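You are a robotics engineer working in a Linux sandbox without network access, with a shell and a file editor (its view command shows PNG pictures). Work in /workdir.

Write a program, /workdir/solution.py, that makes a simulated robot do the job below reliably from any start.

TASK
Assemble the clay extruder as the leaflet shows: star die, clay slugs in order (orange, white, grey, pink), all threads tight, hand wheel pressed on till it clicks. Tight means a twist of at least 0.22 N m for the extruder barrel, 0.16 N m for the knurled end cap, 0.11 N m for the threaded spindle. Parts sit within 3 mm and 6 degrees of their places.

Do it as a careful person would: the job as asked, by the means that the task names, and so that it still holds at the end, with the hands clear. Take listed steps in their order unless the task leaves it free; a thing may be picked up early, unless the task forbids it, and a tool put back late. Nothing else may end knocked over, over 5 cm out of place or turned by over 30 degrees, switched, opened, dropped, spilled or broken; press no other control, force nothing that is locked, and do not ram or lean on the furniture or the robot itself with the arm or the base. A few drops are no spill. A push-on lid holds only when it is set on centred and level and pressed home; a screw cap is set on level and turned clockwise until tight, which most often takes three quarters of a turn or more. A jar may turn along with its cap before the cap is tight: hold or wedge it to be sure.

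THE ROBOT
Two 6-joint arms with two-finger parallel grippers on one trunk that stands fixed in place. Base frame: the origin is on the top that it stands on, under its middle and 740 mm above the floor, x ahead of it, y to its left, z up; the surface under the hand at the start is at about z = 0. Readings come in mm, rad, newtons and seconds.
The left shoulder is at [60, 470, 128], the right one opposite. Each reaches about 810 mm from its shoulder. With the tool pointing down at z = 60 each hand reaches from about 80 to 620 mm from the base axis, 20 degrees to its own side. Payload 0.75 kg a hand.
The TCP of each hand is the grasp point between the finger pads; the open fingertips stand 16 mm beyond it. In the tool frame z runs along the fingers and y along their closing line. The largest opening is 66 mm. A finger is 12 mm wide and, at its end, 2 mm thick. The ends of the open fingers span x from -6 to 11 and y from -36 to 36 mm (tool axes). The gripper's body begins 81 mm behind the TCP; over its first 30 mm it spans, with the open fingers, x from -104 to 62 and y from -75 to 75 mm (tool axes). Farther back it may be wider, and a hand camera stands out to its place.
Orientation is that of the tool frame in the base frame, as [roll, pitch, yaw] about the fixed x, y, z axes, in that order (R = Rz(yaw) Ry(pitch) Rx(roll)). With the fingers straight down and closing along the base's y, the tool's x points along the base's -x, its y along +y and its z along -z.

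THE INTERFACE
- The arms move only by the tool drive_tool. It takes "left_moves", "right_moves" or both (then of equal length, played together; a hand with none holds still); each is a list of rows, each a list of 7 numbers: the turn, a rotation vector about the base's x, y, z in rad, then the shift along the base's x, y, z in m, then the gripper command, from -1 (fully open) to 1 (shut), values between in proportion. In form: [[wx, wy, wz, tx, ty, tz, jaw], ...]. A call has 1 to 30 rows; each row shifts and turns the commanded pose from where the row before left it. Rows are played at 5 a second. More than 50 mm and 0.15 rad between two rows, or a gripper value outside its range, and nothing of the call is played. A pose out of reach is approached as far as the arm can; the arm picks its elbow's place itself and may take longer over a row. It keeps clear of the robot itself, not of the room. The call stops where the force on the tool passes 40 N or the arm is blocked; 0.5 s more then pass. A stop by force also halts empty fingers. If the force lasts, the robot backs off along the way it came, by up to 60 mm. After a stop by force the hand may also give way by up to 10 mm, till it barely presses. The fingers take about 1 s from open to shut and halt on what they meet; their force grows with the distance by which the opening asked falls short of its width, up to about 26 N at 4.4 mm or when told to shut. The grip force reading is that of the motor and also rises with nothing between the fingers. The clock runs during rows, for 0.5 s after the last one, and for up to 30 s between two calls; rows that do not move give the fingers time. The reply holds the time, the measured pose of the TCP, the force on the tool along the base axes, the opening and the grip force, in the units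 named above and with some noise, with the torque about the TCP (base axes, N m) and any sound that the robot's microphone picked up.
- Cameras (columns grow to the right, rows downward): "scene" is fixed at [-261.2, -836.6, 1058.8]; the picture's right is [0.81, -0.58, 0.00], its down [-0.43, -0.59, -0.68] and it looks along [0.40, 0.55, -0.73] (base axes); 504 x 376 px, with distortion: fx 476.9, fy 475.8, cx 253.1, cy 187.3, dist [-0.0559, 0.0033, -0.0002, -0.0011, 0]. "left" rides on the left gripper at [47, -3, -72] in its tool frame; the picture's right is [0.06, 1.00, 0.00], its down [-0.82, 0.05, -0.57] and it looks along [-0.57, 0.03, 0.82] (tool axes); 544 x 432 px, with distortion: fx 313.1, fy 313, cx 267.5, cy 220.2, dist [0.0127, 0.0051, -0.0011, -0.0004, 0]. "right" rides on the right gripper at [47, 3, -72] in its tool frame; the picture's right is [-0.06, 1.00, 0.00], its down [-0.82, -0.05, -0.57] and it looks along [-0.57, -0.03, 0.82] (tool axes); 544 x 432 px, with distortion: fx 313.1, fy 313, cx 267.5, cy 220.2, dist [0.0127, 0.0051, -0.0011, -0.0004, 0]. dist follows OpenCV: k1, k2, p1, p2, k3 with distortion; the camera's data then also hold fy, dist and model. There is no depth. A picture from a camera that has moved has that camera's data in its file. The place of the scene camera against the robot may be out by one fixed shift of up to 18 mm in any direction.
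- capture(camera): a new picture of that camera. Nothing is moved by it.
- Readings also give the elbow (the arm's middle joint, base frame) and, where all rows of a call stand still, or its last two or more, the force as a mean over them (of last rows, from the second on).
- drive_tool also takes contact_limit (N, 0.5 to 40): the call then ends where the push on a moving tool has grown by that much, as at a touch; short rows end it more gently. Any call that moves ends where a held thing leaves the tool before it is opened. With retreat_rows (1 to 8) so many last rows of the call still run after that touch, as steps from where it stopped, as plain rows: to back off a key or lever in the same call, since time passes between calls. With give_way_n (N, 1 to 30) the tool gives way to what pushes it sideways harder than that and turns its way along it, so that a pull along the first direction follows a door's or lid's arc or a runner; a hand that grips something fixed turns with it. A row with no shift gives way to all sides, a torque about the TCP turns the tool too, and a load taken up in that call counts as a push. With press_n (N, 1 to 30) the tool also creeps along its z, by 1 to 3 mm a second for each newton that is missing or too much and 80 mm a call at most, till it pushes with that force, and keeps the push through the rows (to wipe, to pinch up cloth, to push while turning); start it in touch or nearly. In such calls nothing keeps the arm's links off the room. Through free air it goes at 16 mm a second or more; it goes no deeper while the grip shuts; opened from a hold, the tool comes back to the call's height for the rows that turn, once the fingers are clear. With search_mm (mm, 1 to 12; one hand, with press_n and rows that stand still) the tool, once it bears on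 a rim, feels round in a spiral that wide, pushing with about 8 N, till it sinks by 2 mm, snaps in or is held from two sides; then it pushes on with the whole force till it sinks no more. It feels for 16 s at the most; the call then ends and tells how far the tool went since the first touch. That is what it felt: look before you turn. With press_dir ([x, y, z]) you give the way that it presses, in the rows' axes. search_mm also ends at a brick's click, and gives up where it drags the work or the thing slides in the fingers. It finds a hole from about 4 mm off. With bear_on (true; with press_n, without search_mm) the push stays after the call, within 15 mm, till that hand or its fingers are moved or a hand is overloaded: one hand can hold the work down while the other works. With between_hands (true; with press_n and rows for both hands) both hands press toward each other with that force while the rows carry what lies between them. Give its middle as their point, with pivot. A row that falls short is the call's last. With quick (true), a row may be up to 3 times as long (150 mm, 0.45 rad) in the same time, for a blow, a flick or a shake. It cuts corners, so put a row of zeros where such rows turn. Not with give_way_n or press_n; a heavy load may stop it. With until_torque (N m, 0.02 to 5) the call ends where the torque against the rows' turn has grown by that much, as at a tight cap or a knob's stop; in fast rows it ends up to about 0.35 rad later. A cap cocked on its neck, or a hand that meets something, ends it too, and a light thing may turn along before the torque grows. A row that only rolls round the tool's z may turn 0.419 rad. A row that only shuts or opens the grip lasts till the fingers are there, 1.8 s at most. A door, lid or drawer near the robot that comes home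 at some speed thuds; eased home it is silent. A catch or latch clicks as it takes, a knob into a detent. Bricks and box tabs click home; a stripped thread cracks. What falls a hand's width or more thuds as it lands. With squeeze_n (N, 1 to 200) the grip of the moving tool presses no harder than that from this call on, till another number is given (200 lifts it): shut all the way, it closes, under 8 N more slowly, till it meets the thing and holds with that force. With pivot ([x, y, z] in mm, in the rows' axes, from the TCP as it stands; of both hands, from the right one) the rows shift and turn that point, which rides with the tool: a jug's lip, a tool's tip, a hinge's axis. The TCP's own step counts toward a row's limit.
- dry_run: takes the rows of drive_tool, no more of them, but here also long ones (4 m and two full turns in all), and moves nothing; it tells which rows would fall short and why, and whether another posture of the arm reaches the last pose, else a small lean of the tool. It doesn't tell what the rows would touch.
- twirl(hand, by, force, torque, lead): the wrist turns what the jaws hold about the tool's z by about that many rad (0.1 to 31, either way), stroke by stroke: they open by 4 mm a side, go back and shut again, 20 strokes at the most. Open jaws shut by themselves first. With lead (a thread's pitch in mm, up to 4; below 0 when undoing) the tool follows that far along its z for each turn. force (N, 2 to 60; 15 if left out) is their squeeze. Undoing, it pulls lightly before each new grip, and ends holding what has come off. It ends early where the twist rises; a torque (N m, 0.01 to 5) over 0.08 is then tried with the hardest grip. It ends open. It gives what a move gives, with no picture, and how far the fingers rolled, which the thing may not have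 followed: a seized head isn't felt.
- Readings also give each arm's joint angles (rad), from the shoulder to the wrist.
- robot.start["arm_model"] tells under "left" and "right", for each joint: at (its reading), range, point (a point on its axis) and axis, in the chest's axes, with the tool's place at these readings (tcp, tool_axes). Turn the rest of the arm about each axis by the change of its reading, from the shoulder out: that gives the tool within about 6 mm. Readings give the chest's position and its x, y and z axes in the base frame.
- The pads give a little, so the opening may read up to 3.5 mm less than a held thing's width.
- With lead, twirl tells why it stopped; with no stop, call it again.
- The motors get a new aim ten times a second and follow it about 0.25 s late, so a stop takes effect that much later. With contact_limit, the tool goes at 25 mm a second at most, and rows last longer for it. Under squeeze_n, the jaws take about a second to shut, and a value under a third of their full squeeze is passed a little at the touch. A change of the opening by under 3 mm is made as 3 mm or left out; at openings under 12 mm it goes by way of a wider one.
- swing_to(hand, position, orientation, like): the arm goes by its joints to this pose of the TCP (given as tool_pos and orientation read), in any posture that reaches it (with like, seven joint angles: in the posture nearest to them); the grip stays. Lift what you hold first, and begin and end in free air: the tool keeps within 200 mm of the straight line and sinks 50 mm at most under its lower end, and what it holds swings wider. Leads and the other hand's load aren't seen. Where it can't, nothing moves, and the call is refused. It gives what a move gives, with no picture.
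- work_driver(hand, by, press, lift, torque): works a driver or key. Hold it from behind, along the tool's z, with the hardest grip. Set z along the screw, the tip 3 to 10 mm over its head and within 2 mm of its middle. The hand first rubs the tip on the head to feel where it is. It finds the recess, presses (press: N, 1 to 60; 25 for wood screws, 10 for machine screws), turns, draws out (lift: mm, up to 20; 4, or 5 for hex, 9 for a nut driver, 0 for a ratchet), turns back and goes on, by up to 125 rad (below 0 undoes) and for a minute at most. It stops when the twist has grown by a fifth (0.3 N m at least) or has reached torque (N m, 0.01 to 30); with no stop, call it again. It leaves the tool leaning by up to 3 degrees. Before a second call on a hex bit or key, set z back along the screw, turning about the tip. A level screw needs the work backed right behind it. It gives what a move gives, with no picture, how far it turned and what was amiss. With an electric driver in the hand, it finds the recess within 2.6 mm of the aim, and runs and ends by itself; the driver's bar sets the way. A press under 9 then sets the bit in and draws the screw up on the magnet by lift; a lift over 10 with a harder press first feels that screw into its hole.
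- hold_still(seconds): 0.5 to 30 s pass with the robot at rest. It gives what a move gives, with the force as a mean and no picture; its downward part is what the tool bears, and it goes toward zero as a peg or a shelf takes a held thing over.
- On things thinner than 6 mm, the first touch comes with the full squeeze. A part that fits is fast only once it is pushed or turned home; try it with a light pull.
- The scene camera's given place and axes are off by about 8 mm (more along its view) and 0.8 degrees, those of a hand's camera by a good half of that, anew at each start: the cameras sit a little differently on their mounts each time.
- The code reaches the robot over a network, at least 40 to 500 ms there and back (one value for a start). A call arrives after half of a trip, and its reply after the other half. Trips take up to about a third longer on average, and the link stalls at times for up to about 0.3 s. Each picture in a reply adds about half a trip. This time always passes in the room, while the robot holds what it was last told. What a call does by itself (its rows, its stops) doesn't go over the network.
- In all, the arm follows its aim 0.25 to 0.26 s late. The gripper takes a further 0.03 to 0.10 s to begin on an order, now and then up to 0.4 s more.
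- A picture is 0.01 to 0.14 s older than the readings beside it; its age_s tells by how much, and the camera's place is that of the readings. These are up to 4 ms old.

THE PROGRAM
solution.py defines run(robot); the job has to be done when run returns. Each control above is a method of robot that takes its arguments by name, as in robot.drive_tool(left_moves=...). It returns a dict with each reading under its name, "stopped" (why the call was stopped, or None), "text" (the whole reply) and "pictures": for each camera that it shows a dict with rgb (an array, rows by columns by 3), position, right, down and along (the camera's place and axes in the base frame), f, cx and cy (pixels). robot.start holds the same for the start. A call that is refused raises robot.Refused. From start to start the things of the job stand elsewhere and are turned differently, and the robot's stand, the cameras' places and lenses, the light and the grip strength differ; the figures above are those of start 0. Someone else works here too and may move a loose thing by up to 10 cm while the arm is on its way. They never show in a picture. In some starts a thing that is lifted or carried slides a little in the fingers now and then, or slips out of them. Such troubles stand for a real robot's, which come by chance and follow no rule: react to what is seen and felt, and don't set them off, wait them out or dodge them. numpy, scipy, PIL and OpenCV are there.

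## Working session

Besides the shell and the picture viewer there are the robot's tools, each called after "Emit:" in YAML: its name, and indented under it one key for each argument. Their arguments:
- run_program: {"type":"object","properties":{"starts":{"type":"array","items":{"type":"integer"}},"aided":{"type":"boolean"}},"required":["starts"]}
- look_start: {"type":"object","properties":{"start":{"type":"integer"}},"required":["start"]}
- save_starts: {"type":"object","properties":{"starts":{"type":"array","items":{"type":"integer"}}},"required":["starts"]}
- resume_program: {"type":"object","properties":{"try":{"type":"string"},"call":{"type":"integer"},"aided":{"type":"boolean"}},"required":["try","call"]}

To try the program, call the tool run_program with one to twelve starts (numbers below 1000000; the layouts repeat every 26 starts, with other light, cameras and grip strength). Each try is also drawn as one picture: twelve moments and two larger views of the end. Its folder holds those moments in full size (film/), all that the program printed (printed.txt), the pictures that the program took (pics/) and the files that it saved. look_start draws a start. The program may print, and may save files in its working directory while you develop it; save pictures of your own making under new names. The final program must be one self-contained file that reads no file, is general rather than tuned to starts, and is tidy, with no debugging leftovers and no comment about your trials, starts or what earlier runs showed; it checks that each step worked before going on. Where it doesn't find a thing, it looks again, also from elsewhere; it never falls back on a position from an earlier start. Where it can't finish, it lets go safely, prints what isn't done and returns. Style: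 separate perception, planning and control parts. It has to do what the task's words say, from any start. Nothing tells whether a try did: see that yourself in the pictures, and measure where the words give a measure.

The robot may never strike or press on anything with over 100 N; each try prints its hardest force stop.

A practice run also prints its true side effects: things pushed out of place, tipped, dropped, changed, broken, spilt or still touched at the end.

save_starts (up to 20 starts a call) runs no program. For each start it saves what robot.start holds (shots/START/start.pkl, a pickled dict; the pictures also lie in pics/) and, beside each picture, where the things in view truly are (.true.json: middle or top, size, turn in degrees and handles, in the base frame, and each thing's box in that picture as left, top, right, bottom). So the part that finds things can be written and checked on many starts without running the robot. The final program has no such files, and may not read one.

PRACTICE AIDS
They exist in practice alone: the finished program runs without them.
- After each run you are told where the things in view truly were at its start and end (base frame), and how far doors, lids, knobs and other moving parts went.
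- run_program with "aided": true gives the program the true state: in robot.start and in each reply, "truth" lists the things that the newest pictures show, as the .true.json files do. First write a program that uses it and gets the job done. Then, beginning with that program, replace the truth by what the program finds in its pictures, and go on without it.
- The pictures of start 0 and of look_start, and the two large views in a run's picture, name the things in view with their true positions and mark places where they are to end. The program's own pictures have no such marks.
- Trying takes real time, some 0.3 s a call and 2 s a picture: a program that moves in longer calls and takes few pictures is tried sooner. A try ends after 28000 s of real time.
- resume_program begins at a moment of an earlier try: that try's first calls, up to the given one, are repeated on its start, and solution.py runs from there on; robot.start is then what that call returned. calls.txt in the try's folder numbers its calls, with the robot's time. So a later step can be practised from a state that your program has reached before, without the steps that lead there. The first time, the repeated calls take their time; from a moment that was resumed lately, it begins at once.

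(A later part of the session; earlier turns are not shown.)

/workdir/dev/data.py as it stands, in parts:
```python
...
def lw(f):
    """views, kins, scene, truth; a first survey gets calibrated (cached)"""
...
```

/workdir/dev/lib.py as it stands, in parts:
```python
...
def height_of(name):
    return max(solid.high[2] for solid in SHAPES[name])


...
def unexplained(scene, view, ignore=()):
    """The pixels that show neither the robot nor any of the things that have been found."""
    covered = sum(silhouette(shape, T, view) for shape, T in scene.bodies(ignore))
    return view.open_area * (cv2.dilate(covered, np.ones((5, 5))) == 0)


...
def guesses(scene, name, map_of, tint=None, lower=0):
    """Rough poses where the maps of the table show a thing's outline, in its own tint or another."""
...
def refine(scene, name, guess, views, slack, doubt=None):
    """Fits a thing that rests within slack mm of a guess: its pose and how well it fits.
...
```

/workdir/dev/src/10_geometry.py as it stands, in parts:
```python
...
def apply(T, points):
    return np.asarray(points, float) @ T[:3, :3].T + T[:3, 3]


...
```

View /workdir/out/a.png

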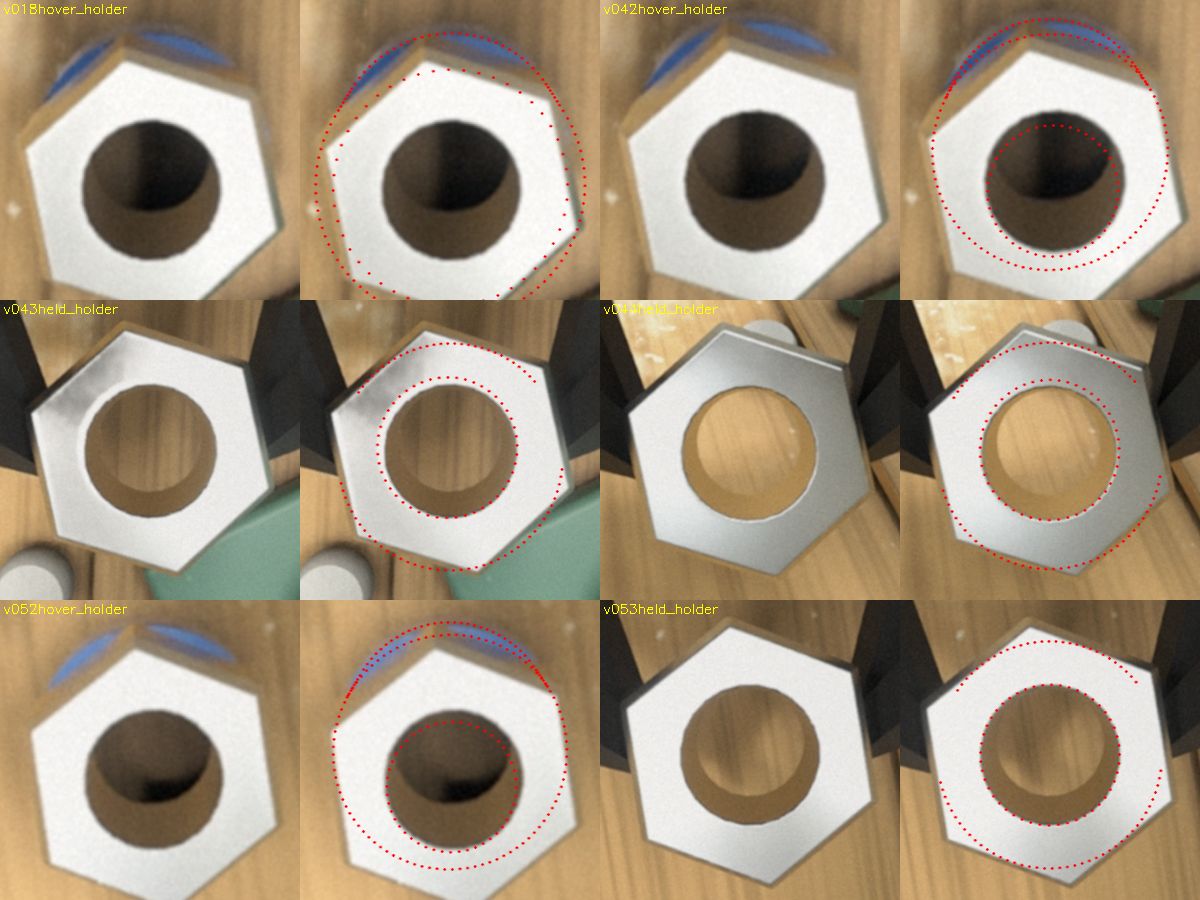

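```bash
cd /workdir/runs; for s in 9 10 15; do echo "== $s"; grep -v "settle\|fits\|SHORT" 062_start$s/log.txt | awk '/INJECT/{b=""} {b=b"\n"$0} END{print b}' | cut -c1-330 | head -14; ls 062_start$s | grep "^w" | tail -22 | tr '\n' ' '; done; cat ../dev/a3.py
```

```text
== 9

INJECT orange slug [184.1 -60.5 196.5] tilt 0.2 yaw 60.1
  #744 HEARD thud, thud
TROUBLE put the orange slug in the orange slug was dropped on purpose 
FOUND shift [ 0.16 -3.43 -0.  ] stand q0.54 ; block q1.04 ; cap q0.90 ; orange slug q0.99 ; pink slug q0.74 ; wheel q1.28 !![ 3. -2. -1.] at [455. 288.  18.]; square die q0.94 !![ 4. -0. -0.] at [244. 320.  14.]; piston q1.02 ; white slug q0.71 ; grey slug q0.70 !![-3.  2. -0.] at [ 194. -367.   17.]; spindle q0.47 
relay orange slug tool [86.  -9.7 17.8] tilt 32.0 yaw -156.0 held [-1.5  0.  20.2] tilt 32.0 yaw 180.0 51
hover orange slug right [113.7   0.7  60.6] tilt 31.9 yaw -156.1 seen [ 77.7 -11.3  -0.3] tilt 0.0 yaw 24.0 moved [ 0.31  2.25 -0.11] q 0.64 T[75, -11, 8] y-164 t180 [0, 16]
  gripped 26.9 2.9 held [-1.5  0.1 18.7] tilt 32.3 yaw 179.9 T[75, -11, 8] y-164 t180 [0, 16]
  in hand [-1.  -0.  19.1] tilt 32.4 yaw 179.9 [ 0.54 -0.01 -0.84] 0.66 opening 26.9 at [ 75.8 -13.7  37.9] tilt 0.8 yaw 24.1 T[74, -13, 48] y-164 t179 [40, 57]
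set down orange slug standing [ 290. -280.    9.] tilt 0.0 yaw 90.2 [ 289.9 -270.6   25.7] tilt 32.4 yaw -90.1
  in hand [-1.6  0.1 19.2] tilt 34.1 yaw 180.0 [ 0.56 -0.01 -0.83] 0.68 opening 26.9 at [ 290.  -276.6   47.8] tilt 2.5 yaw 90.2 T[292, -275, 57] y-98 t179 [48, 65]
hover orange slug right [ 291.1 -278.2   89.4] tilt 0.4 yaw -149.5 seen [ 289.5 -281.6    8.7] tilt 0.0 yaw 30.1 moved [-0.18 -0.76 -0.29] q 0.75 T[291, -279, 17] y-98 t180 [9, 25]
  gripped 26.6 3.1 held [ 1.3 -0.4 21. ] tilt 0.4 yaw -179.7 T[292, -279, 17] y-99 t180 [9, 25]
  in hand [ 0.9  0.1 20.8] tilt 0.9 yaw -179.9 [-0.02 -0.   -1.  ] 0.67 opening 26.6 at [ 286.8 -283.4   51. ] tilt 1.5 yaw 30.2 T[289, -281, 60] y-99 t180 [52, 68]
w001_survey.pkl w003_recover.pkl w006_recover.pkl w009_recover.pkl w012_recover.pkl w014_near.pkl w016_recover.pkl w019_recover.pkl w024_near.pkl w033_recover.pkl w051_recover.pkl w052_again.pkl w053_again.pkl w077_recover.pkl w087_recover.pkl w088_recover.pkl w089_recover.pkl w090_recover.pkl == 10

INJECT spindle [ 543.1 -226.2   95. ] tilt 79.0 yaw 6.1
  #838 HEARD thud
TROUBLE screw the spindle tight the spindle was dropped on purpose 
FOUND shift [-1.15  2.19  0.  ] stand q0.94 ; block q0.98 ; wheel q1.25 ; square die q0.89 ; spindle MISSING
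FOUND shift [-1.15  2.19  0.  ] spindle MISSING
FOUND shift [-1.15  2.19  0.  ] spindle MISSING
  gauge spindle [-1.42  0.81 13.43] was 10.3 0.08 T[594, -208, 13] y-68 t81 [-15, 40]
TROUBLE screw the spindle tight the spindle is not on the cap 
FOUND shift [-0.97 -0.03  0.  ] stand q0.94 ; block q0.96 ; wheel q1.23 ; square die q0.90 ; spindle MISSING
FOUND shift [-0.97 -0.03  0.  ] spindle MISSING
FOUND shift [-0.97 -0.03  0.  ] spindle MISSING
  gauge spindle [-0.85 -0.09 13.49] was 10.3 0.07 T[594, -208, 13] y-68 t81 [-15, 40]
TROUBLE screw the spindle tight the spindle is not on the cap 
w001_survey.pkl w004_recover.pkl w006_near.pkl w021_recover.pkl w062_recover.pkl w100_recover.pkl w109_recover.pkl w112_recover.pkl w128_recover.pkl w129_again.pkl w130_again.pkl w132_recover.pkl w133_again.pkl w134_again.pkl w136_recover.pkl w137_again.pkl w138_again.pkl w140_recover.pkl w141_again.pkl w142_again.pkl == 15

INJECT spindle [ 422.7 -198.6  116.4] tilt 89.0 yaw 57.7
TROUBLE screw the spindle tight the spindle was dropped on purpose 
FOUND shift [-4.57  0.39  0.  ] stand q0.58 ; block q0.84 ; wheel q1.23 ; square die q0.94 ; spindle q0.50 !![ 82.  98. -36.] at [ 539. -117.   11.]
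TROUBLE screw the spindle tight no hand can take the spindle where it lies 
FOUND shift [-2.74  0.13  0.  ] stand q0.58 ; block q0.87 ; wheel q1.25 ; square die q0.91 ; spindle MISSING
FOUND shift [-2.74  0.13  0.  ] spindle q0.33 !![ 80.  86. -36.] at [ 538. -129.   11.]
TROUBLE screw the spindle tight no hand can take the spindle where it lies 
FOUND shift [-5.38  1.69  0.  ] stand q0.58 ; block q0.84 ; wheel q1.26 !![ 3. -2. -0.] at [404. 357.  19.]; square die q0.94 ; spindle q0.52 !![ 83.  93. -36.] at [ 539. -122.   11.]
TROUBLE screw the spindle tight no hand can take the spindle where it lies 
END {'holder': ([290.0, -140.0, 55.0], 0), 'star die': ([290.0, -140.0, 58.0], 0), 'orange slug': ([290.0, -139.0, 71.0], 180), 'white slug': ([291.0, -139.0, 87.0], 180), 'grey slug': ([291.0, -140.0, 103.0], 0), 'pink slug': ([291.0, -140.0, 119.0], 0), 'piston': ([290.0, -140.0, 136.0], 0), 'barrel': ([290.0, -140.0, 110.0], 
w001_survey.pkl w007_recover.pkl w010_recover.pkl w012_near.pkl w015_recover.pkl w021_recover.pkl w055_recover.pkl w069_recover.pkl w078_recover.pkl w093_recover.pkl w102_recover.pkl w105_recover.pkl w124_recover.pkl w127_recover.pkl w128_recover.pkl w129_again.pkl w130_recover.pkl from data import *
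views,kins,sc,truth=lw(sys.argv[1]); n=sys.argv[2]
sh=np.median([sc.middle(k)-truth[k]['centre'] for k in sc.poses if k in truth and k in TINTS],0)
c=np.array(truth[n]['centre'])+sh*[1,1,0]; print(truth[n],sh)
vs=[v for v in views if v.shows(v.project(c[None]))[0]]
vs=sorted(vs,key=lambda v:np.linalg.norm(v.eye-c))[:8]
sheet([crop(v,c,float(sys.argv[3]) if sys.argv[3:] else 80,300) for v in vs],4)
```

```bash
cd /workdir/dev; grep -v "settle\|fits\|SHORT" ../runs/062_start9/log.txt | tail -16 | cut -c1-300; python3 a3.py 062_start9/w087 "white slug" 90; cp ../out/a.png ../out/b.png; python3 a3.py 062_start10/w128 spindle 110; cp ../out/a.png ../out/c.png;  python3 a3.py 062_start15/w127 spindle 130; python3 -c "
import cv2,numpy as np
cv2.imwrite('/workdir/out/a.png',np.vstack([cv2.imread('/workdir/out/%s.png'%n)[:300 if n!='c' else 600] for n in 'bca']))"
```

```text
  TRUTH MOVED orange slug [225.0, -77.0, 164.0] 179 -> [225.0, -77.0, 71.0] 180 calls 810 811
  #811 HEARD thud
  peek orange slug T[225, -77, 71] y-71 t180 [63, 79]
  in tube orange slug [ 0.5  0.5 -3. ] 0.79
CHECKPOINT s06 call 814 t 1885.5 cpu 261 09:34:41
DONE put the orange slug in
TROUBLE put the white slug in no hand can take the white slug where it lies 
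FOUND shift [ 0.44 -3.51 -0.  ] stand q0.54 ; block q1.01 ; cap q0.91 ; pink slug q0.78 ; wheel q1.22 !![ 3. -2. -1.] at [455. 288.  18.]; square die q0.94 ; piston q1.04 !![-3.  2.  0.] at [ 294. -349.   18.]; white slug q0.77 ; grey slug q0.75 !![-3.  3. -0.] at [ 194. -367.   17.]; spindle q0.45 
TROUBLE put the white slug in no hand can take the white slug where it lies 
FOUND shift [ 0.63 -2.92 -0.  ] stand q0.54 ; block q0.99 ; cap q0.86 ; pink slug q0.72 ; wheel q1.16 ; square die q0.95 ; piston q1.09 !![-3.  1.  0.] at [ 294. -349.   18.]; white slug q0.73 ; grey slug q0.72 !![-3.  2. -0.] at [ 194. -367.   17.]; spindle q0.53 !![-3. -2.  0.] at [ 359. -380.   2
TROUBLE put the white slug in no hand can take the white slug where it lies 
FOUND shift [-0.33 -4.52 -0.  ] stand q0.54 ; block q1.03 ; cap q0.88 ; pink slug q0.73 ; wheel q1.27 !![ 4. -1. -0.] at [455. 288.  19.]; square die q1.00 !![ 4.  1. -0.] at [244. 320.  14.]; piston q1.00 !![-3.  3.  0.] at [ 294. -349.   18.]; white slug q0.70 ; grey slug q0.68 !![-3.  4. -0.] at 
TROUBLE put the white slug in no hand can take the white slug where it lies 
FOUND shift [ 0.75 -3.53 -0.  ] stand q0.54 ; block q1.03 ; cap q0.92 ; pink slug q0.77 ; wheel q1.17 !![ 3. -2. -0.] at [455. 288.  19.]; square die q0.96 ; piston q1.05 !![-3.  1.  0.] at [ 294. -349.   18.]; white slug q0.77 ; grey slug q0.73 !![-3.  3. -0.] at [ 194. -367.   17.]; spindle q0.48 
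TROUBLE put the white slug in no hand can take the white slug where it lies 
END {'holder': ([225.0, -77.0, 55.0], 0), 'star die': ([224.0, -77.0, 58.0], 0), 'orange slug': ([225.0, -77.0, 71.0], 180), 'white slug': ([387.0, -116.0, 23.0], 90), 'grey slug': ([197.0, -366.0, 17.0], 0), 'pink slug': ([290.0, -211.0, 17.0], 0), 'piston': ([297.0, -347.0, 18.0], 0), 'barrel': ([
{'name': 'white clay slug', 'centre': [387.0, -116.0, 23.0], 'size': [27.0, 27.0, 16.0], 'yaw': -166.0, 'tilt': 90, 'foot_top_z': [9.0, 36.0], 'call': 850} [-0.4  -2.37 -0.13]
{'name': 'threaded spindle', 'centre': [594.0, -208.0, 13.0], 'size': [28.0, 28.0, 108.0], 'yaw': -68.0, 'tilt': 81, 'foot_top_z': [-15.0, 40.0], 'call': 875} [-0.1  1.4  0. ]
{'name': 'threaded spindle', 'centre': [461.0, -216.0, 47.0], 'size': [28.0, 28.0, 108.0], 'yaw': 20.0, 'tilt': 50, 'foot_top_z': [0.0, 93.0], 'call': 1038} [-1.66  2.21  0.  ]
```

View /workdir/out/a.png

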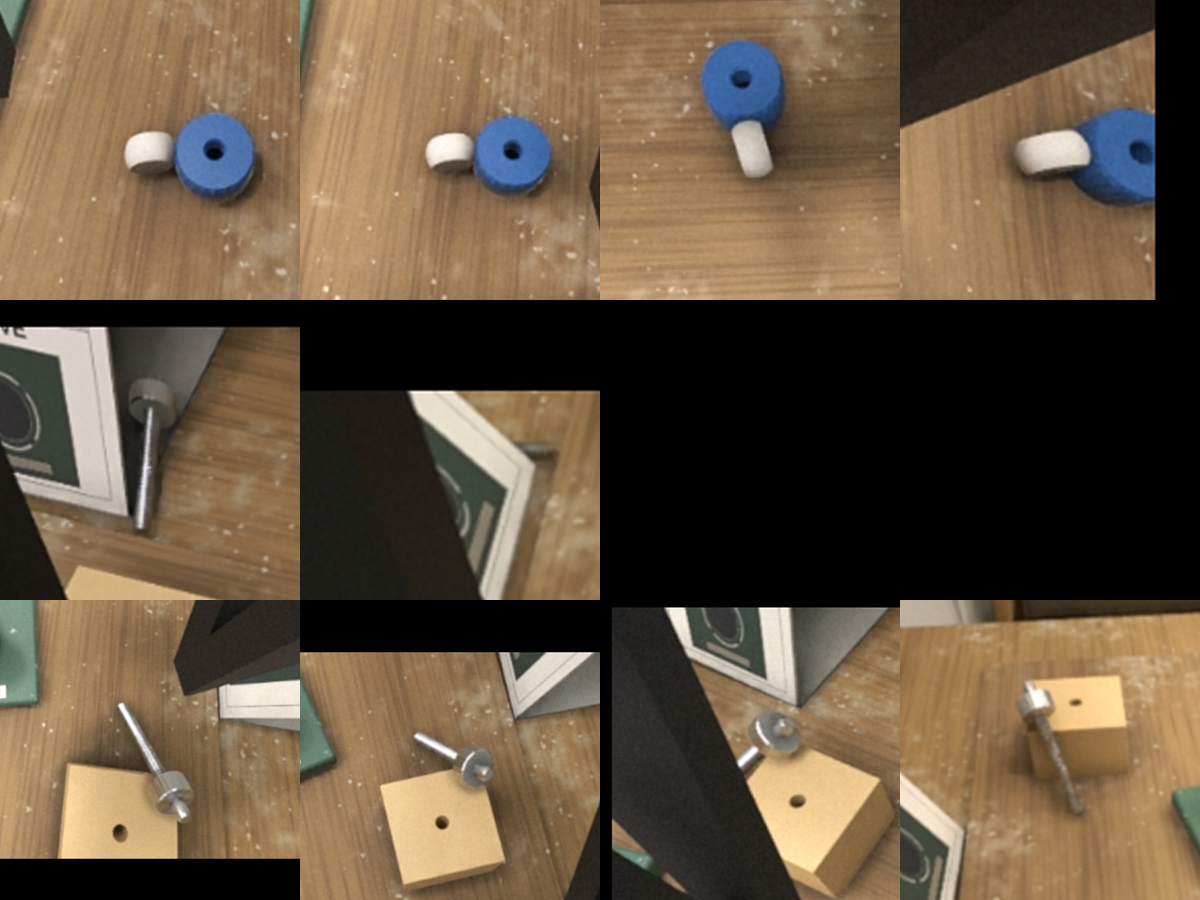

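```bash
cd /workdir/dev; cat harness.py inj.py td.py t22.py; grep -n "INJECT\|TROUBLE\|CHECKPOINT" ../runs/062_start12/log.txt | cut -c1-120 | head -20
```

```text
import pickle, os, sys, time, traceback
np.set_printoptions(precision=2,suppress=True,linewidth=250)
_LOG=open('log.txt','a')
RESUME=None; STOP=None
def L(*a): print(*a,file=_LOG,flush=True)
SHORT={'cast extruder stand':'stand','six-sided die holder':'holder','orange clay slug':'orange slug','white clay slug':'white slug','grey clay slug':'grey slug','pink clay slug':'pink slug','extruder piston':'piston','extruder barrel':'barrel','knurled end cap':'cap','threaded spindle':'spindle','hand wheel':'wheel','extruder ware board':'board','spindle block':'block','clay extruder leaflet':'leaflet'}
class Spy:
    def __init__(s,robot,n=0):
        s.r=robot; s.n=n; s.start=robot.start; s.Refused=robot.Refused; s.truth={}; s.note(robot.start); s.raw=open('raw.txt','a')
    def note(s,rep):
        t=rep.get('truth') or []
        for th in (t if isinstance(t,list) else t['things']):
            n=SHORT.get(th['name'],th['name']); old=s.truth.get(n); th['call']=s.n; s.truth[n]=th
            job=s.__dict__.get('job')
            if old and job and n in job.scene.poses and n not in job.scene.assembled and np.linalg.norm(np.array(old['centre'])-th['centre'])>4 and np.linalg.norm(job.scene.middle(n)-th['centre'])>14:
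                L('  TRUTH MOVED',n,old['centre'],old['tilt'],'->',th['centre'],th['tilt'],'calls',old['call'],s.n)
    def __getattr__(s,k):
        if k.startswith('__'): raise AttributeError(k)
        f=getattr(s.r,k)
        def g(**kw):
            rep=f(**kw); s.n+=1; s.note(rep); s.last=rep
            opts={a:b for a,b in kw.items() if not a.endswith('_moves')}
            print('#',s.n,k,opts,[(a,len(b)) for a,b in kw.items() if a.endswith('_moves')],file=s.raw); print(rep.get('text'),file=s.raw,flush=True)
            if rep.get('stopped') and 'torque grew' not in rep['stopped']: L('  #%d'%s.n,k,opts,'STOPPED',rep['stopped'])
            if rep.get('heard'): L('  #%d'%s.n,'HEARD',rep['heard'])
            return rep
        return g
def save(job,label):
    d=dict(job.__dict__); d['robot']=None; d['fitter']=job.fitter.side; d['scene']=job.scene.__dict__
    d['arms']={s:a.__dict__|{'kin':a.kin.__dict__,'robot':None,'reply':{k:v for k,v in a.reply.items() if k!='pictures'}} for s,a in job.arms.items()}
    pickle.dump((job.robot.n,d,job.robot.truth),open(label+'.ck','wb'))
    L('CHECKPOINT',label,'call',job.robot.n,'t',job.fitter.reply.get('time_s'),'cpu %.0f'%time.process_time(),time.strftime('%X'))
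def restore(robot,path):
    n,d,truth=pickle.load(open('/workdir/runs/'+path+'.ck','rb')); robot.n=n; robot.truth=truth
    def mk(c,dd): o=c.__new__(c); o.__dict__.update(dd); return o
    job=mk(Assembly,d); job.robot=robot; job.scene=mk(Scene,d['scene'])
    if isinstance(job.scene.ends_known,set): job.scene.ends_known={}
    job.arms={s:mk(Arm,a) for s,a in d['arms'].items()}; job.fitter=job.arms[d['fitter']]
    for a in job.arms.values(): a.kin=mk(Kinematics,a.kin); a.robot=robot
    return job
TRIES=5
def dev_job(job):
    job.done=0
    if RESUME: job=restore(job.robot,RESUME)
    job.robot.job=job
    return job
class Enough(BaseException): pass
def dev_done(job,words):
    job.done+=1; save(job,'s%02d'%job.done); L('DONE',words)
    if STOP and job.done>=STOP: job.attempt=lambda *a: False
def dev_end(job):
    L('END',{n:(t['centre'],t['tilt']) for n,t in job.robot.truth.items() if n in PARTS},'t',job.fitter.reply.get('time_s'))
def P(T): return '%s tilt %.1f yaw %.1f'%(np.round(T[:3,3],1),np.degrees(min(tilt_of(T),np.pi-tilt_of(T))),np.degrees(yaw_of(T)))
_N=[0]
def pic_of(view): return dict(rgb=view.rgb,f=view.focal[0],fy=view.focal[1],cx=view.middle[0]+.5,cy=view.middle[1]+.5,dist=view.dist)
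def show(view,items,label):
    _N[0]+=1; pic=pic_of(view); pic['rgb']=cv2.imencode('.png',view.rgb)[1]
    pickle.dump((label,pic,view.kin.__dict__,view.read_joints,view.opening,[(next((n for n in SHAPES if SHAPES[n] is s),None),T) for s,T in items],dict(_TRUTH[0])),open('v%03d_%s.pkl'%(_N[0],label.replace(' ','_')),'wb'))
_TRUTH=[{}]
def keep_views(job,views,label):
    _N[0]+=1; out=[]
    for v in views:
        pic=pic_of(v); pic['rgb']=cv2.imencode('.png',v.rgb)[1]; out.append((job.arm_of(v.kin).side,pic,v.read_joints,v.opening))
    start={k:v for k,v in job.robot.start.items() if k!='pictures'}
    pickle.dump((start,out,{s:a.kin.__dict__ for s,a in job.arms.items()},job.scene.__dict__,job.robot.truth),open('w%03d_%s.pkl'%(_N[0],label),'wb'))
def report(job,names):
    sc=job.scene; truth=job.robot.truth
    d={n:sc.middle(n)-truth[n]['centre'] for n in sc.poses if n in truth and n in TINTS and n!='leaflet'}
    sh=np.median(list(d.values()),0)*[1,1,0] if d else 0
    L('FOUND shift',sh,'; '.join('%s %s'%(n,'MISSING' if n not in sc.poses else 'q%.2f %s'%(sc.quality.get(n,0),'' if n in d and np.linalg.norm(d[n]-sh)<3.5 else '!!%s at %s'%(np.round(d[n]-sh) if n in d else '',np.round(sc.middle(n))))) for n in names))
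def tr(job,n):
    _TRUTH[0]=job.robot.truth; t=job.robot.truth.get(n)
    return '' if not t else 'T%s y%d t%d %s%s'%([int(c) for c in t['centre']],t['yaw'],t['tilt'],[int(c) for c in t['foot_top_z']],'' if t['call']>=job.robot.n-1 else ' old')
def rd(arm): return 'tool %s F %s M %s op %.1f'%(P(arm.tool),arm.reply.get(arm.side+'_mean force',arm.reply[arm.side+'_force']),arm.reply[arm.side+'_moment'],arm.opening)
TRIES=5
_RNG=[None]; _DROPS={}; _FRESH=[False]
_send=Arm.send; _lift=Handling.lift
def lift(self,*a):
    v=_lift(self,*a); _FRESH[0]=True; return v
Handling.lift=lift
def send(self,rows,**options):
    if _RNG[0] is None: _RNG[0]=np.random.default_rng(int(abs(sum(self.robot.start['left_tool_pos']))*1000)+int(time.time()))
    rng=_RNG[0]; rows=np.array(rows); fresh,_FRESH[0]=_FRESH[0],False
    if self.load and fresh and not options and len(rows)>4 and _DROPS.get(self.load,0)<(2 if self.load in ('wheel','holder','cap','spindle') else 1) and rng.random()<0.45:
        _DROPS[self.load]=_DROPS.get(self.load,0)+1
        k=rng.integers(3,len(rows)); name=self.load
        _send(self,rows[:k]); L('INJECT',name,P(self.carried))
        self.load=None; self.set_jaw(self.opening+8); self.still(4); self.set_jaw(0); self.still(4)
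        raise Trouble(f"the {name} was dropped on purpose")
    return _send(self,rows,**options)
Arm.send=send
from data import *
from multiprocessing import Pool
cv2.setNumThreads(1)
def check(sc,truth,names):
    names=[n for n in names if n in truth]
    d={n:sc.middle(n)-truth[n]['centre'] for n in names if n in sc.poses}
    sh=np.median(list(d.values()),0)*[1,1,0]; o=[]
    for n in names:
        if n not in d: o.append(n+' MISSING'); continue
        e=d[n]-sh; t=np.degrees(tilt_of(sc.poses[n])); tt=truth[n]['tilt']; bad=np.linalg.norm(e)>9 or (min(abs(t-tt),abs(180-t-tt)) if n not in ('cap','holder','wheel') else abs(t-tt))>6
        if bad or sc.quality.get(n,1)<LOW: o.append('%s%s q%.2f %s'%('!!' if bad else '',n,sc.quality.get(n,0),'%s t%d/%d'%(np.round(e),t,tt) if bad else ''))
    return '; '.join(o)
LOW=0.4
def setup(f):
    V,k,sc,truth=lw(f)
    G=float(os.environ.get('GAIN',1))
    if G!=1: V=[View(dict(rgb=np.clip(v.rgb*G,0,255).astype(np.uint8),f=v.focal[0],fy=v.focal[1],cx=v.middle[0]+.5,cy=v.middle[1]+.5,dist=v.dist),v.kin,v.read_joints,v.opening) for v in V]
    if f.endswith('survey.pkl'): sc.poses['board']=find_board(sc.specks,V)
    if 'leaflet' not in sc.poses:
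        l=find_leaflet(V)
        if l is not None: sc.poses['leaflet']=l
    sc.quality={}; sc.fits=[]
    return V,sc,truth
def rivals(sc,truth):
    o={}
    for n,T,q in sc.fits:
        m=apply(T,[0,0,height_of(n)/2]); near=min(truth,key=lambda k:np.linalg.norm(m-truth[k]['centre'])); d=np.linalg.norm(m-truth[near]['centre'])
        if (d>20 or TINTS.get(near)!=TINTS[n]) and q>0.35: o[n]=max(o.get(n,(0,)),(round(q,2),near if d<40 else str(np.round(m))))
    return ' RIVALS '+' '.join('%s %s %s,'%(n,*v) for n,v in o.items()) if o else ''
def one(f):
    V,sc,truth=setup(f); t1=time.time(); names=sc.loose()
    for n in names:
        if n!='stand' or not sc.assembled: sc.poses.pop(n,None)
    find_things(sc,V,names); t2=time.time(); sc.clutter=find_clutter(sc,V)
    pickle.dump(sc.__dict__,open(f[:-4]+'.sc','wb'))
    return '%s %.0fs %s %s c%d'%(f[14:].split('_s')[0]+'_'+f.split('start')[1][:-4].replace('_again','').replace('_survey',''),t2-t1,check(sc,truth,names)+rivals(sc,truth),np.abs(np.diff(sc.__dict__.get('lights',[0,0]))),len(sc.clutter)//3)
if __name__=='__main__':
    fs=[f for a in sys.argv[1:] for f in sorted(glob.glob('/workdir/runs/'+a+'*.pkl')) if 'near' not in f and '/w0' in f or '/w1' in f and 'near' not in f]
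    with Pool(2) as p:
        for r in p.imap(one,fs): print(r,flush=True)
from data import *
for f in sys.argv[1:]:
    views,kins,sc,truth=lw(f)
    find_things(sc,views,sc.loose())
    if 'holder' in sc.poses: print(f,sc.middle('holder'),sc.poses['holder'][2,2],sc.quality['holder'],truth['holder']['centre'],sc.middle('stand'),ready_grasp(sc,kins['right'],'holder') is not None)
    else: print(f,'missing')
2:CHECKPOINT s01 call 34 t 28.2 cpu 30 09:08:40
13:INJECT grey slug [ 171.6 -176.2   35.9] tilt 1.1 yaw 74.9
14:TROUBLE bring the stand within reach the grey slug was dropped on purpose 
36:CHECKPOINT s02 call 105 t 215.8 cpu 49 09:10:31
48:INJECT holder [249.1  38.9  38.3] tilt 0.3 yaw -38.9
49:TROUBLE seat the die holder the holder was dropped on purpose 
70:INJECT holder [277.2 -98.   94.2] tilt 0.0 yaw 57.3
71:TROUBLE seat the die holder the holder was dropped on purpose 
120:TROUBLE seat the die holder the holder could not be taken squarely 
173:TROUBLE seat the die holder the holder could not be taken squarely 
215:TROUBLE seat the die holder the holder could not be taken squarely 
```

```bash
cd /workdir/runs; grep -h TROUBLE 06[12]_start*/log.txt | grep -v "on purpose" | sed 's/[0-9]\+/N/g' | cut -c1-150 | sort | uniq -c | sort -rn | head -40; echo; grep -h TROUBLE 05[7-9]_start*/log.txt 060_start*/log.txt | sed 's/[0-9]\+/N/g' | cut -c1-150 | sort | uniq -c | sort -rn | head -40; for s in 8 13 14; do grep -A4 INJECT 062_start$s/log.txt | tail -5 | cut -c1-200 | head -3; done
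```

```text
     12 TROUBLE seat the die holder the holder cannot be seen 
     11 TROUBLE screw the barrel tight the barrel is not on the holder 
      7 TROUBLE put the pink slug in the pink slug is not in the barrel 
      7 TROUBLE put the orange slug in the orange slug is not in the barrel 
      5 TROUBLE screw the spindle tight the spindle jams N mm above its seat 
      5 TROUBLE put the white slug in no hand can take the white slug where it lies 
      5 TROUBLE put the orange slug in the orange slug slipped out of the right hand 
      5 TROUBLE put the grey slug in the grey slug is not in the barrel 
      4 TROUBLE screw the spindle tight the spindle is not on the cap 
      4 TROUBLE screw the barrel tight the barrel slipped out of the right hand 
      4 TROUBLE put the piston in the piston is not in the barrel 
      3 TROUBLE seat the die holder the holder could not be taken squarely 
      3 TROUBLE screw the spindle tight no hand can take the spindle where it lies 
      2 TROUBLE seat the die holder the holder slipped out of the left hand 
      2 TROUBLE put the orange slug in the orange slug has caught in the mouth of the barrel 
      1 TROUBLE seat the die holder the holder slipped out of the right hand 
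      1 TROUBLE seat the die holder the holder does not go into the stand 
      1 TROUBLE seat the die holder the fingers closed to N mm, which is not the width of the holder 
      1 TROUBLE screw the spindle tight the spindle slipped out of the right hand 
      1 TROUBLE screw the spindle tight stopped in row N (right hand): the held thing left the tool; the commanded pose is now the measured one 
      1 TROUBLE put the star die in the star die slipped out of the left hand 
      1 TROUBLE put the piston in the piston has caught in the mouth of the barrel 
      1 TROUBLE put the piston in the fingers closed to N mm, which is not the width of the piston 
      1 TROUBLE put the grey slug in the grey slug cannot be seen 
      1 TROUBLE put the grey slug in the fingers closed to N mm, which is not the width of the grey slug 
      1 TROUBLE press the hand wheel on the wheel slipped out of the right hand 
      1 TROUBLE bring the stand within reach the pink slug slipped out of the right hand 

      7 TROUBLE screw the barrel tight the barrel is not on the holder 
      3 TROUBLE screw the spindle tight the spindle slipped out of the right hand 
      3 TROUBLE screw the barrel tight the barrel slipped out of the right hand 
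      3 TROUBLE put the star die in the star die slipped out of the right hand 
      3 TROUBLE put the pink slug in the pink slug slipped out of the right hand 
      3 TROUBLE put the grey slug in the grey slug slipped out of the right hand 
      2 TROUBLE screw the spindle tight the spindle does not go into the block 
      2 TROUBLE screw the barrel tight the barrel slipped out of the left hand 
      2 TROUBLE press the hand wheel on the wheel does not go over the spindle's end 
      1 TROUBLE seat the die holder the holder slipped out of the right hand 
      1 TROUBLE seat the die holder the fingers closed to N mm, which is not the width of the holder 
      1 TROUBLE seat the die holder something holds the left hand N mm off its place 
      1 TROUBLE screw the spindle tight no free way was found for the hand 
      1 TROUBLE screw the cap tight something holds the left hand N mm off its place 
      1 TROUBLE screw the barrel tight the holder is not where it was 
      1 TROUBLE put the white slug in the white slug slipped out of the right hand 
      1 TROUBLE put the star die in the star die slipped out of the left hand 
      1 TROUBLE put the star die in the star die does not go into the holder 
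      1 TROUBLE put the star die in the fingers closed to N mm, which is not the width of the star die 
      1 TROUBLE press the hand wheel on the wheel slipped out of the right hand 
      1 TROUBLE bring the stand within reach the orange slug slipped out of the right hand 
      1 TROUBLE bring the stand within reach the grey slug slipped out of the right hand 
      1 TROUBLE bring the stand within reach the cap slipped out of the right hand 
INJECT barrel [187.4 -65.9 101.6] tilt 0.7 yaw 59.8
  #436 HEARD thud
  #437 HEARD thud, thud
INJECT grey slug [ 226.7 -134.4  226.1] tilt 0.3 yaw 59.8
  #590 HEARD thud
  #591 HEARD thud, thud
INJECT piston [ 231.2 -145.6  229.7] tilt 0.3 yaw 60.3
  #630 HEARD thud
  #631 HEARD thud
```

```bash
cd /workdir/dev; cat > t24.py <<'E'
from data import *
n=sys.argv[1]
for f in sys.argv[2:]:
    views,kins,sc,truth=lw(f); sc.fits=[]; sc.ruled_out=[]; t0=time.time()
    sc.poses.pop(n,None)
    c=np.array(truth[n]['centre'])
    masks=[unexplained(sc,v) for v in views]; map_of=cache(partial(tint_from_above,views,masks))
    print(f,truth[n]['centre'],truth[n]['tilt'],truth[n]['yaw'])
    for way in (None, 0), (None, 13), ("any", 0), (None, -40):
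        for T in guesses(sc,n,map_of,*way):
            m=apply(T,[0,0,height_of(n)/2]); T2,q=refine(sc,n,T,views,5); m2=apply(T2,[0,0,height_of(n)/2])
            if q>0.25 or np.linalg.norm((m-c)[:2])<40: print('  ',way,'guess',m,T[:3,2],'->',m2,T2[:3,2],'%.2f'%q,'OK' if np.linalg.norm(m2-c)<7 else '')
    print('  %.0fs'%(time.time()-t0))
E
python3 t24.py spindle 062_start15/w127 062_start15/w128 062_start15/w129
```

```text
062_start15/w127 [461.0, -216.0, 47.0] 50 20.0
   (None, 0) guess [ 532.5  -142.5    19.66] [-0.   -0.99  0.11] -> [ 533.99 -133.46   19.63] [-0.1  -0.99  0.1 ] 0.30 
   (None, 0) guess [ 455.   -195.     19.66] [ 0.76 -0.64  0.11] -> [ 457.62 -196.13   20.03] [ 0.65 -0.75  0.11] 0.19 
   (None, 13) guess [ 535.   -122.5    10.66] [0.   0.99 0.11] -> [ 538.8  -117.18   10.57] [-0.03  0.99  0.11] 0.50 
   ('any', 0) guess [ 532.5  -142.5    19.66] [-0.   -0.99  0.11] -> [ 533.99 -133.46   19.63] [-0.1  -0.99  0.1 ] 0.30 
   ('any', 0) guess [ 455.   -195.     19.66] [ 0.76 -0.64  0.11] -> [ 457.62 -196.13   20.03] [ 0.65 -0.75  0.11] 0.19 
   (None, -40) guess [ 447.5  -210.     19.66] [ 0.64 -0.76  0.11] -> [ 456.33 -216.76   55.35] [ 0.52 -0.77  0.37] 0.27 
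  6s
062_start15/w128 [461.0, -216.0, 47.0] 50 20.0
   (None, 0) guess [ 475.   -217.5    19.66] [ 0.7  -0.7   0.11] -> [ 472.29 -219.41   19.84] [ 0.61 -0.78  0.11] 0.21 
   (None, 0) guess [ 445.   -185.     19.66] [ 0.57 -0.81  0.11] -> [ 453.93 -194.72   19.98] [ 0.55 -0.83  0.11] 0.16 
   (None, 13) guess [ 535.   -145.     10.66] [-0.   -0.99  0.11] -> [ 537.63 -133.1    11.02] [-0.1  -0.99  0.11] 0.28 
   (None, 13) guess [ 477.5  -215.     19.66] [-0.64  0.76  0.11] -> [ 465.56 -210.65   19.7 ] [-0.6   0.8   0.11] 0.19 
   ('any', 0) guess [ 475.   -217.5    19.66] [ 0.7  -0.7   0.11] -> [ 472.29 -219.41   19.84] [ 0.61 -0.78  0.11] 0.21 
   ('any', 0) guess [ 445.   -185.     19.66] [ 0.57 -0.81  0.11] -> [ 453.93 -194.72   19.98] [ 0.55 -0.83  0.11] 0.16 
   (None, -40) guess [ 450.   -212.5    19.66] [ 0.64 -0.76  0.11] -> [ 457.99 -218.17   56.25] [ 0.52 -0.77  0.37] 0.24 
  5s
062_start15/w129 [461.0, -216.0, 47.0] 50 20.0
   (None, 0) guess [ 535.   -145.     10.66] [-0.   -0.99  0.11] -> [ 538.16 -129.45   10.89] [-0.09 -0.98  0.17] 0.33 
   (None, 0) guess [ 455.   -200.     19.66] [ 0.57 -0.81  0.11] -> [ 454.37 -196.86   19.98] [ 0.52 -0.84  0.11] 0.19 
   (None, 0) guess [ 475.   -220.     19.66] [-0.64  0.76  0.11] -> [ 472.36 -212.77   19.86] [-0.69  0.71  0.11] 0.08 
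   (None, 13) guess [ 462.5  -200.     19.66] [ 0.64 -0.76  0.11] -> [ 452.67 -199.66   19.92] [ 0.58 -0.81  0.11] 0.14 
   ('any', 0) guess [ 455.   -200.     19.66] [ 0.57 -0.81  0.11] -> [ 454.37 -196.86   19.98] [ 0.52 -0.84  0.11] 0.19 
   ('any', 0) guess [ 475.   -220.     19.66] [-0.64  0.76  0.11] -> [ 472.36 -212.77   19.86] [-0.69  0.71  0.11] 0.08 
   (None, -40) guess [ 455.   -215.     19.66] [ 0.76 -0.64  0.11] -> [ 450.63 -210.82   56.4 ] [ 0.63 -0.68  0.37] 0.14 
  6s
```

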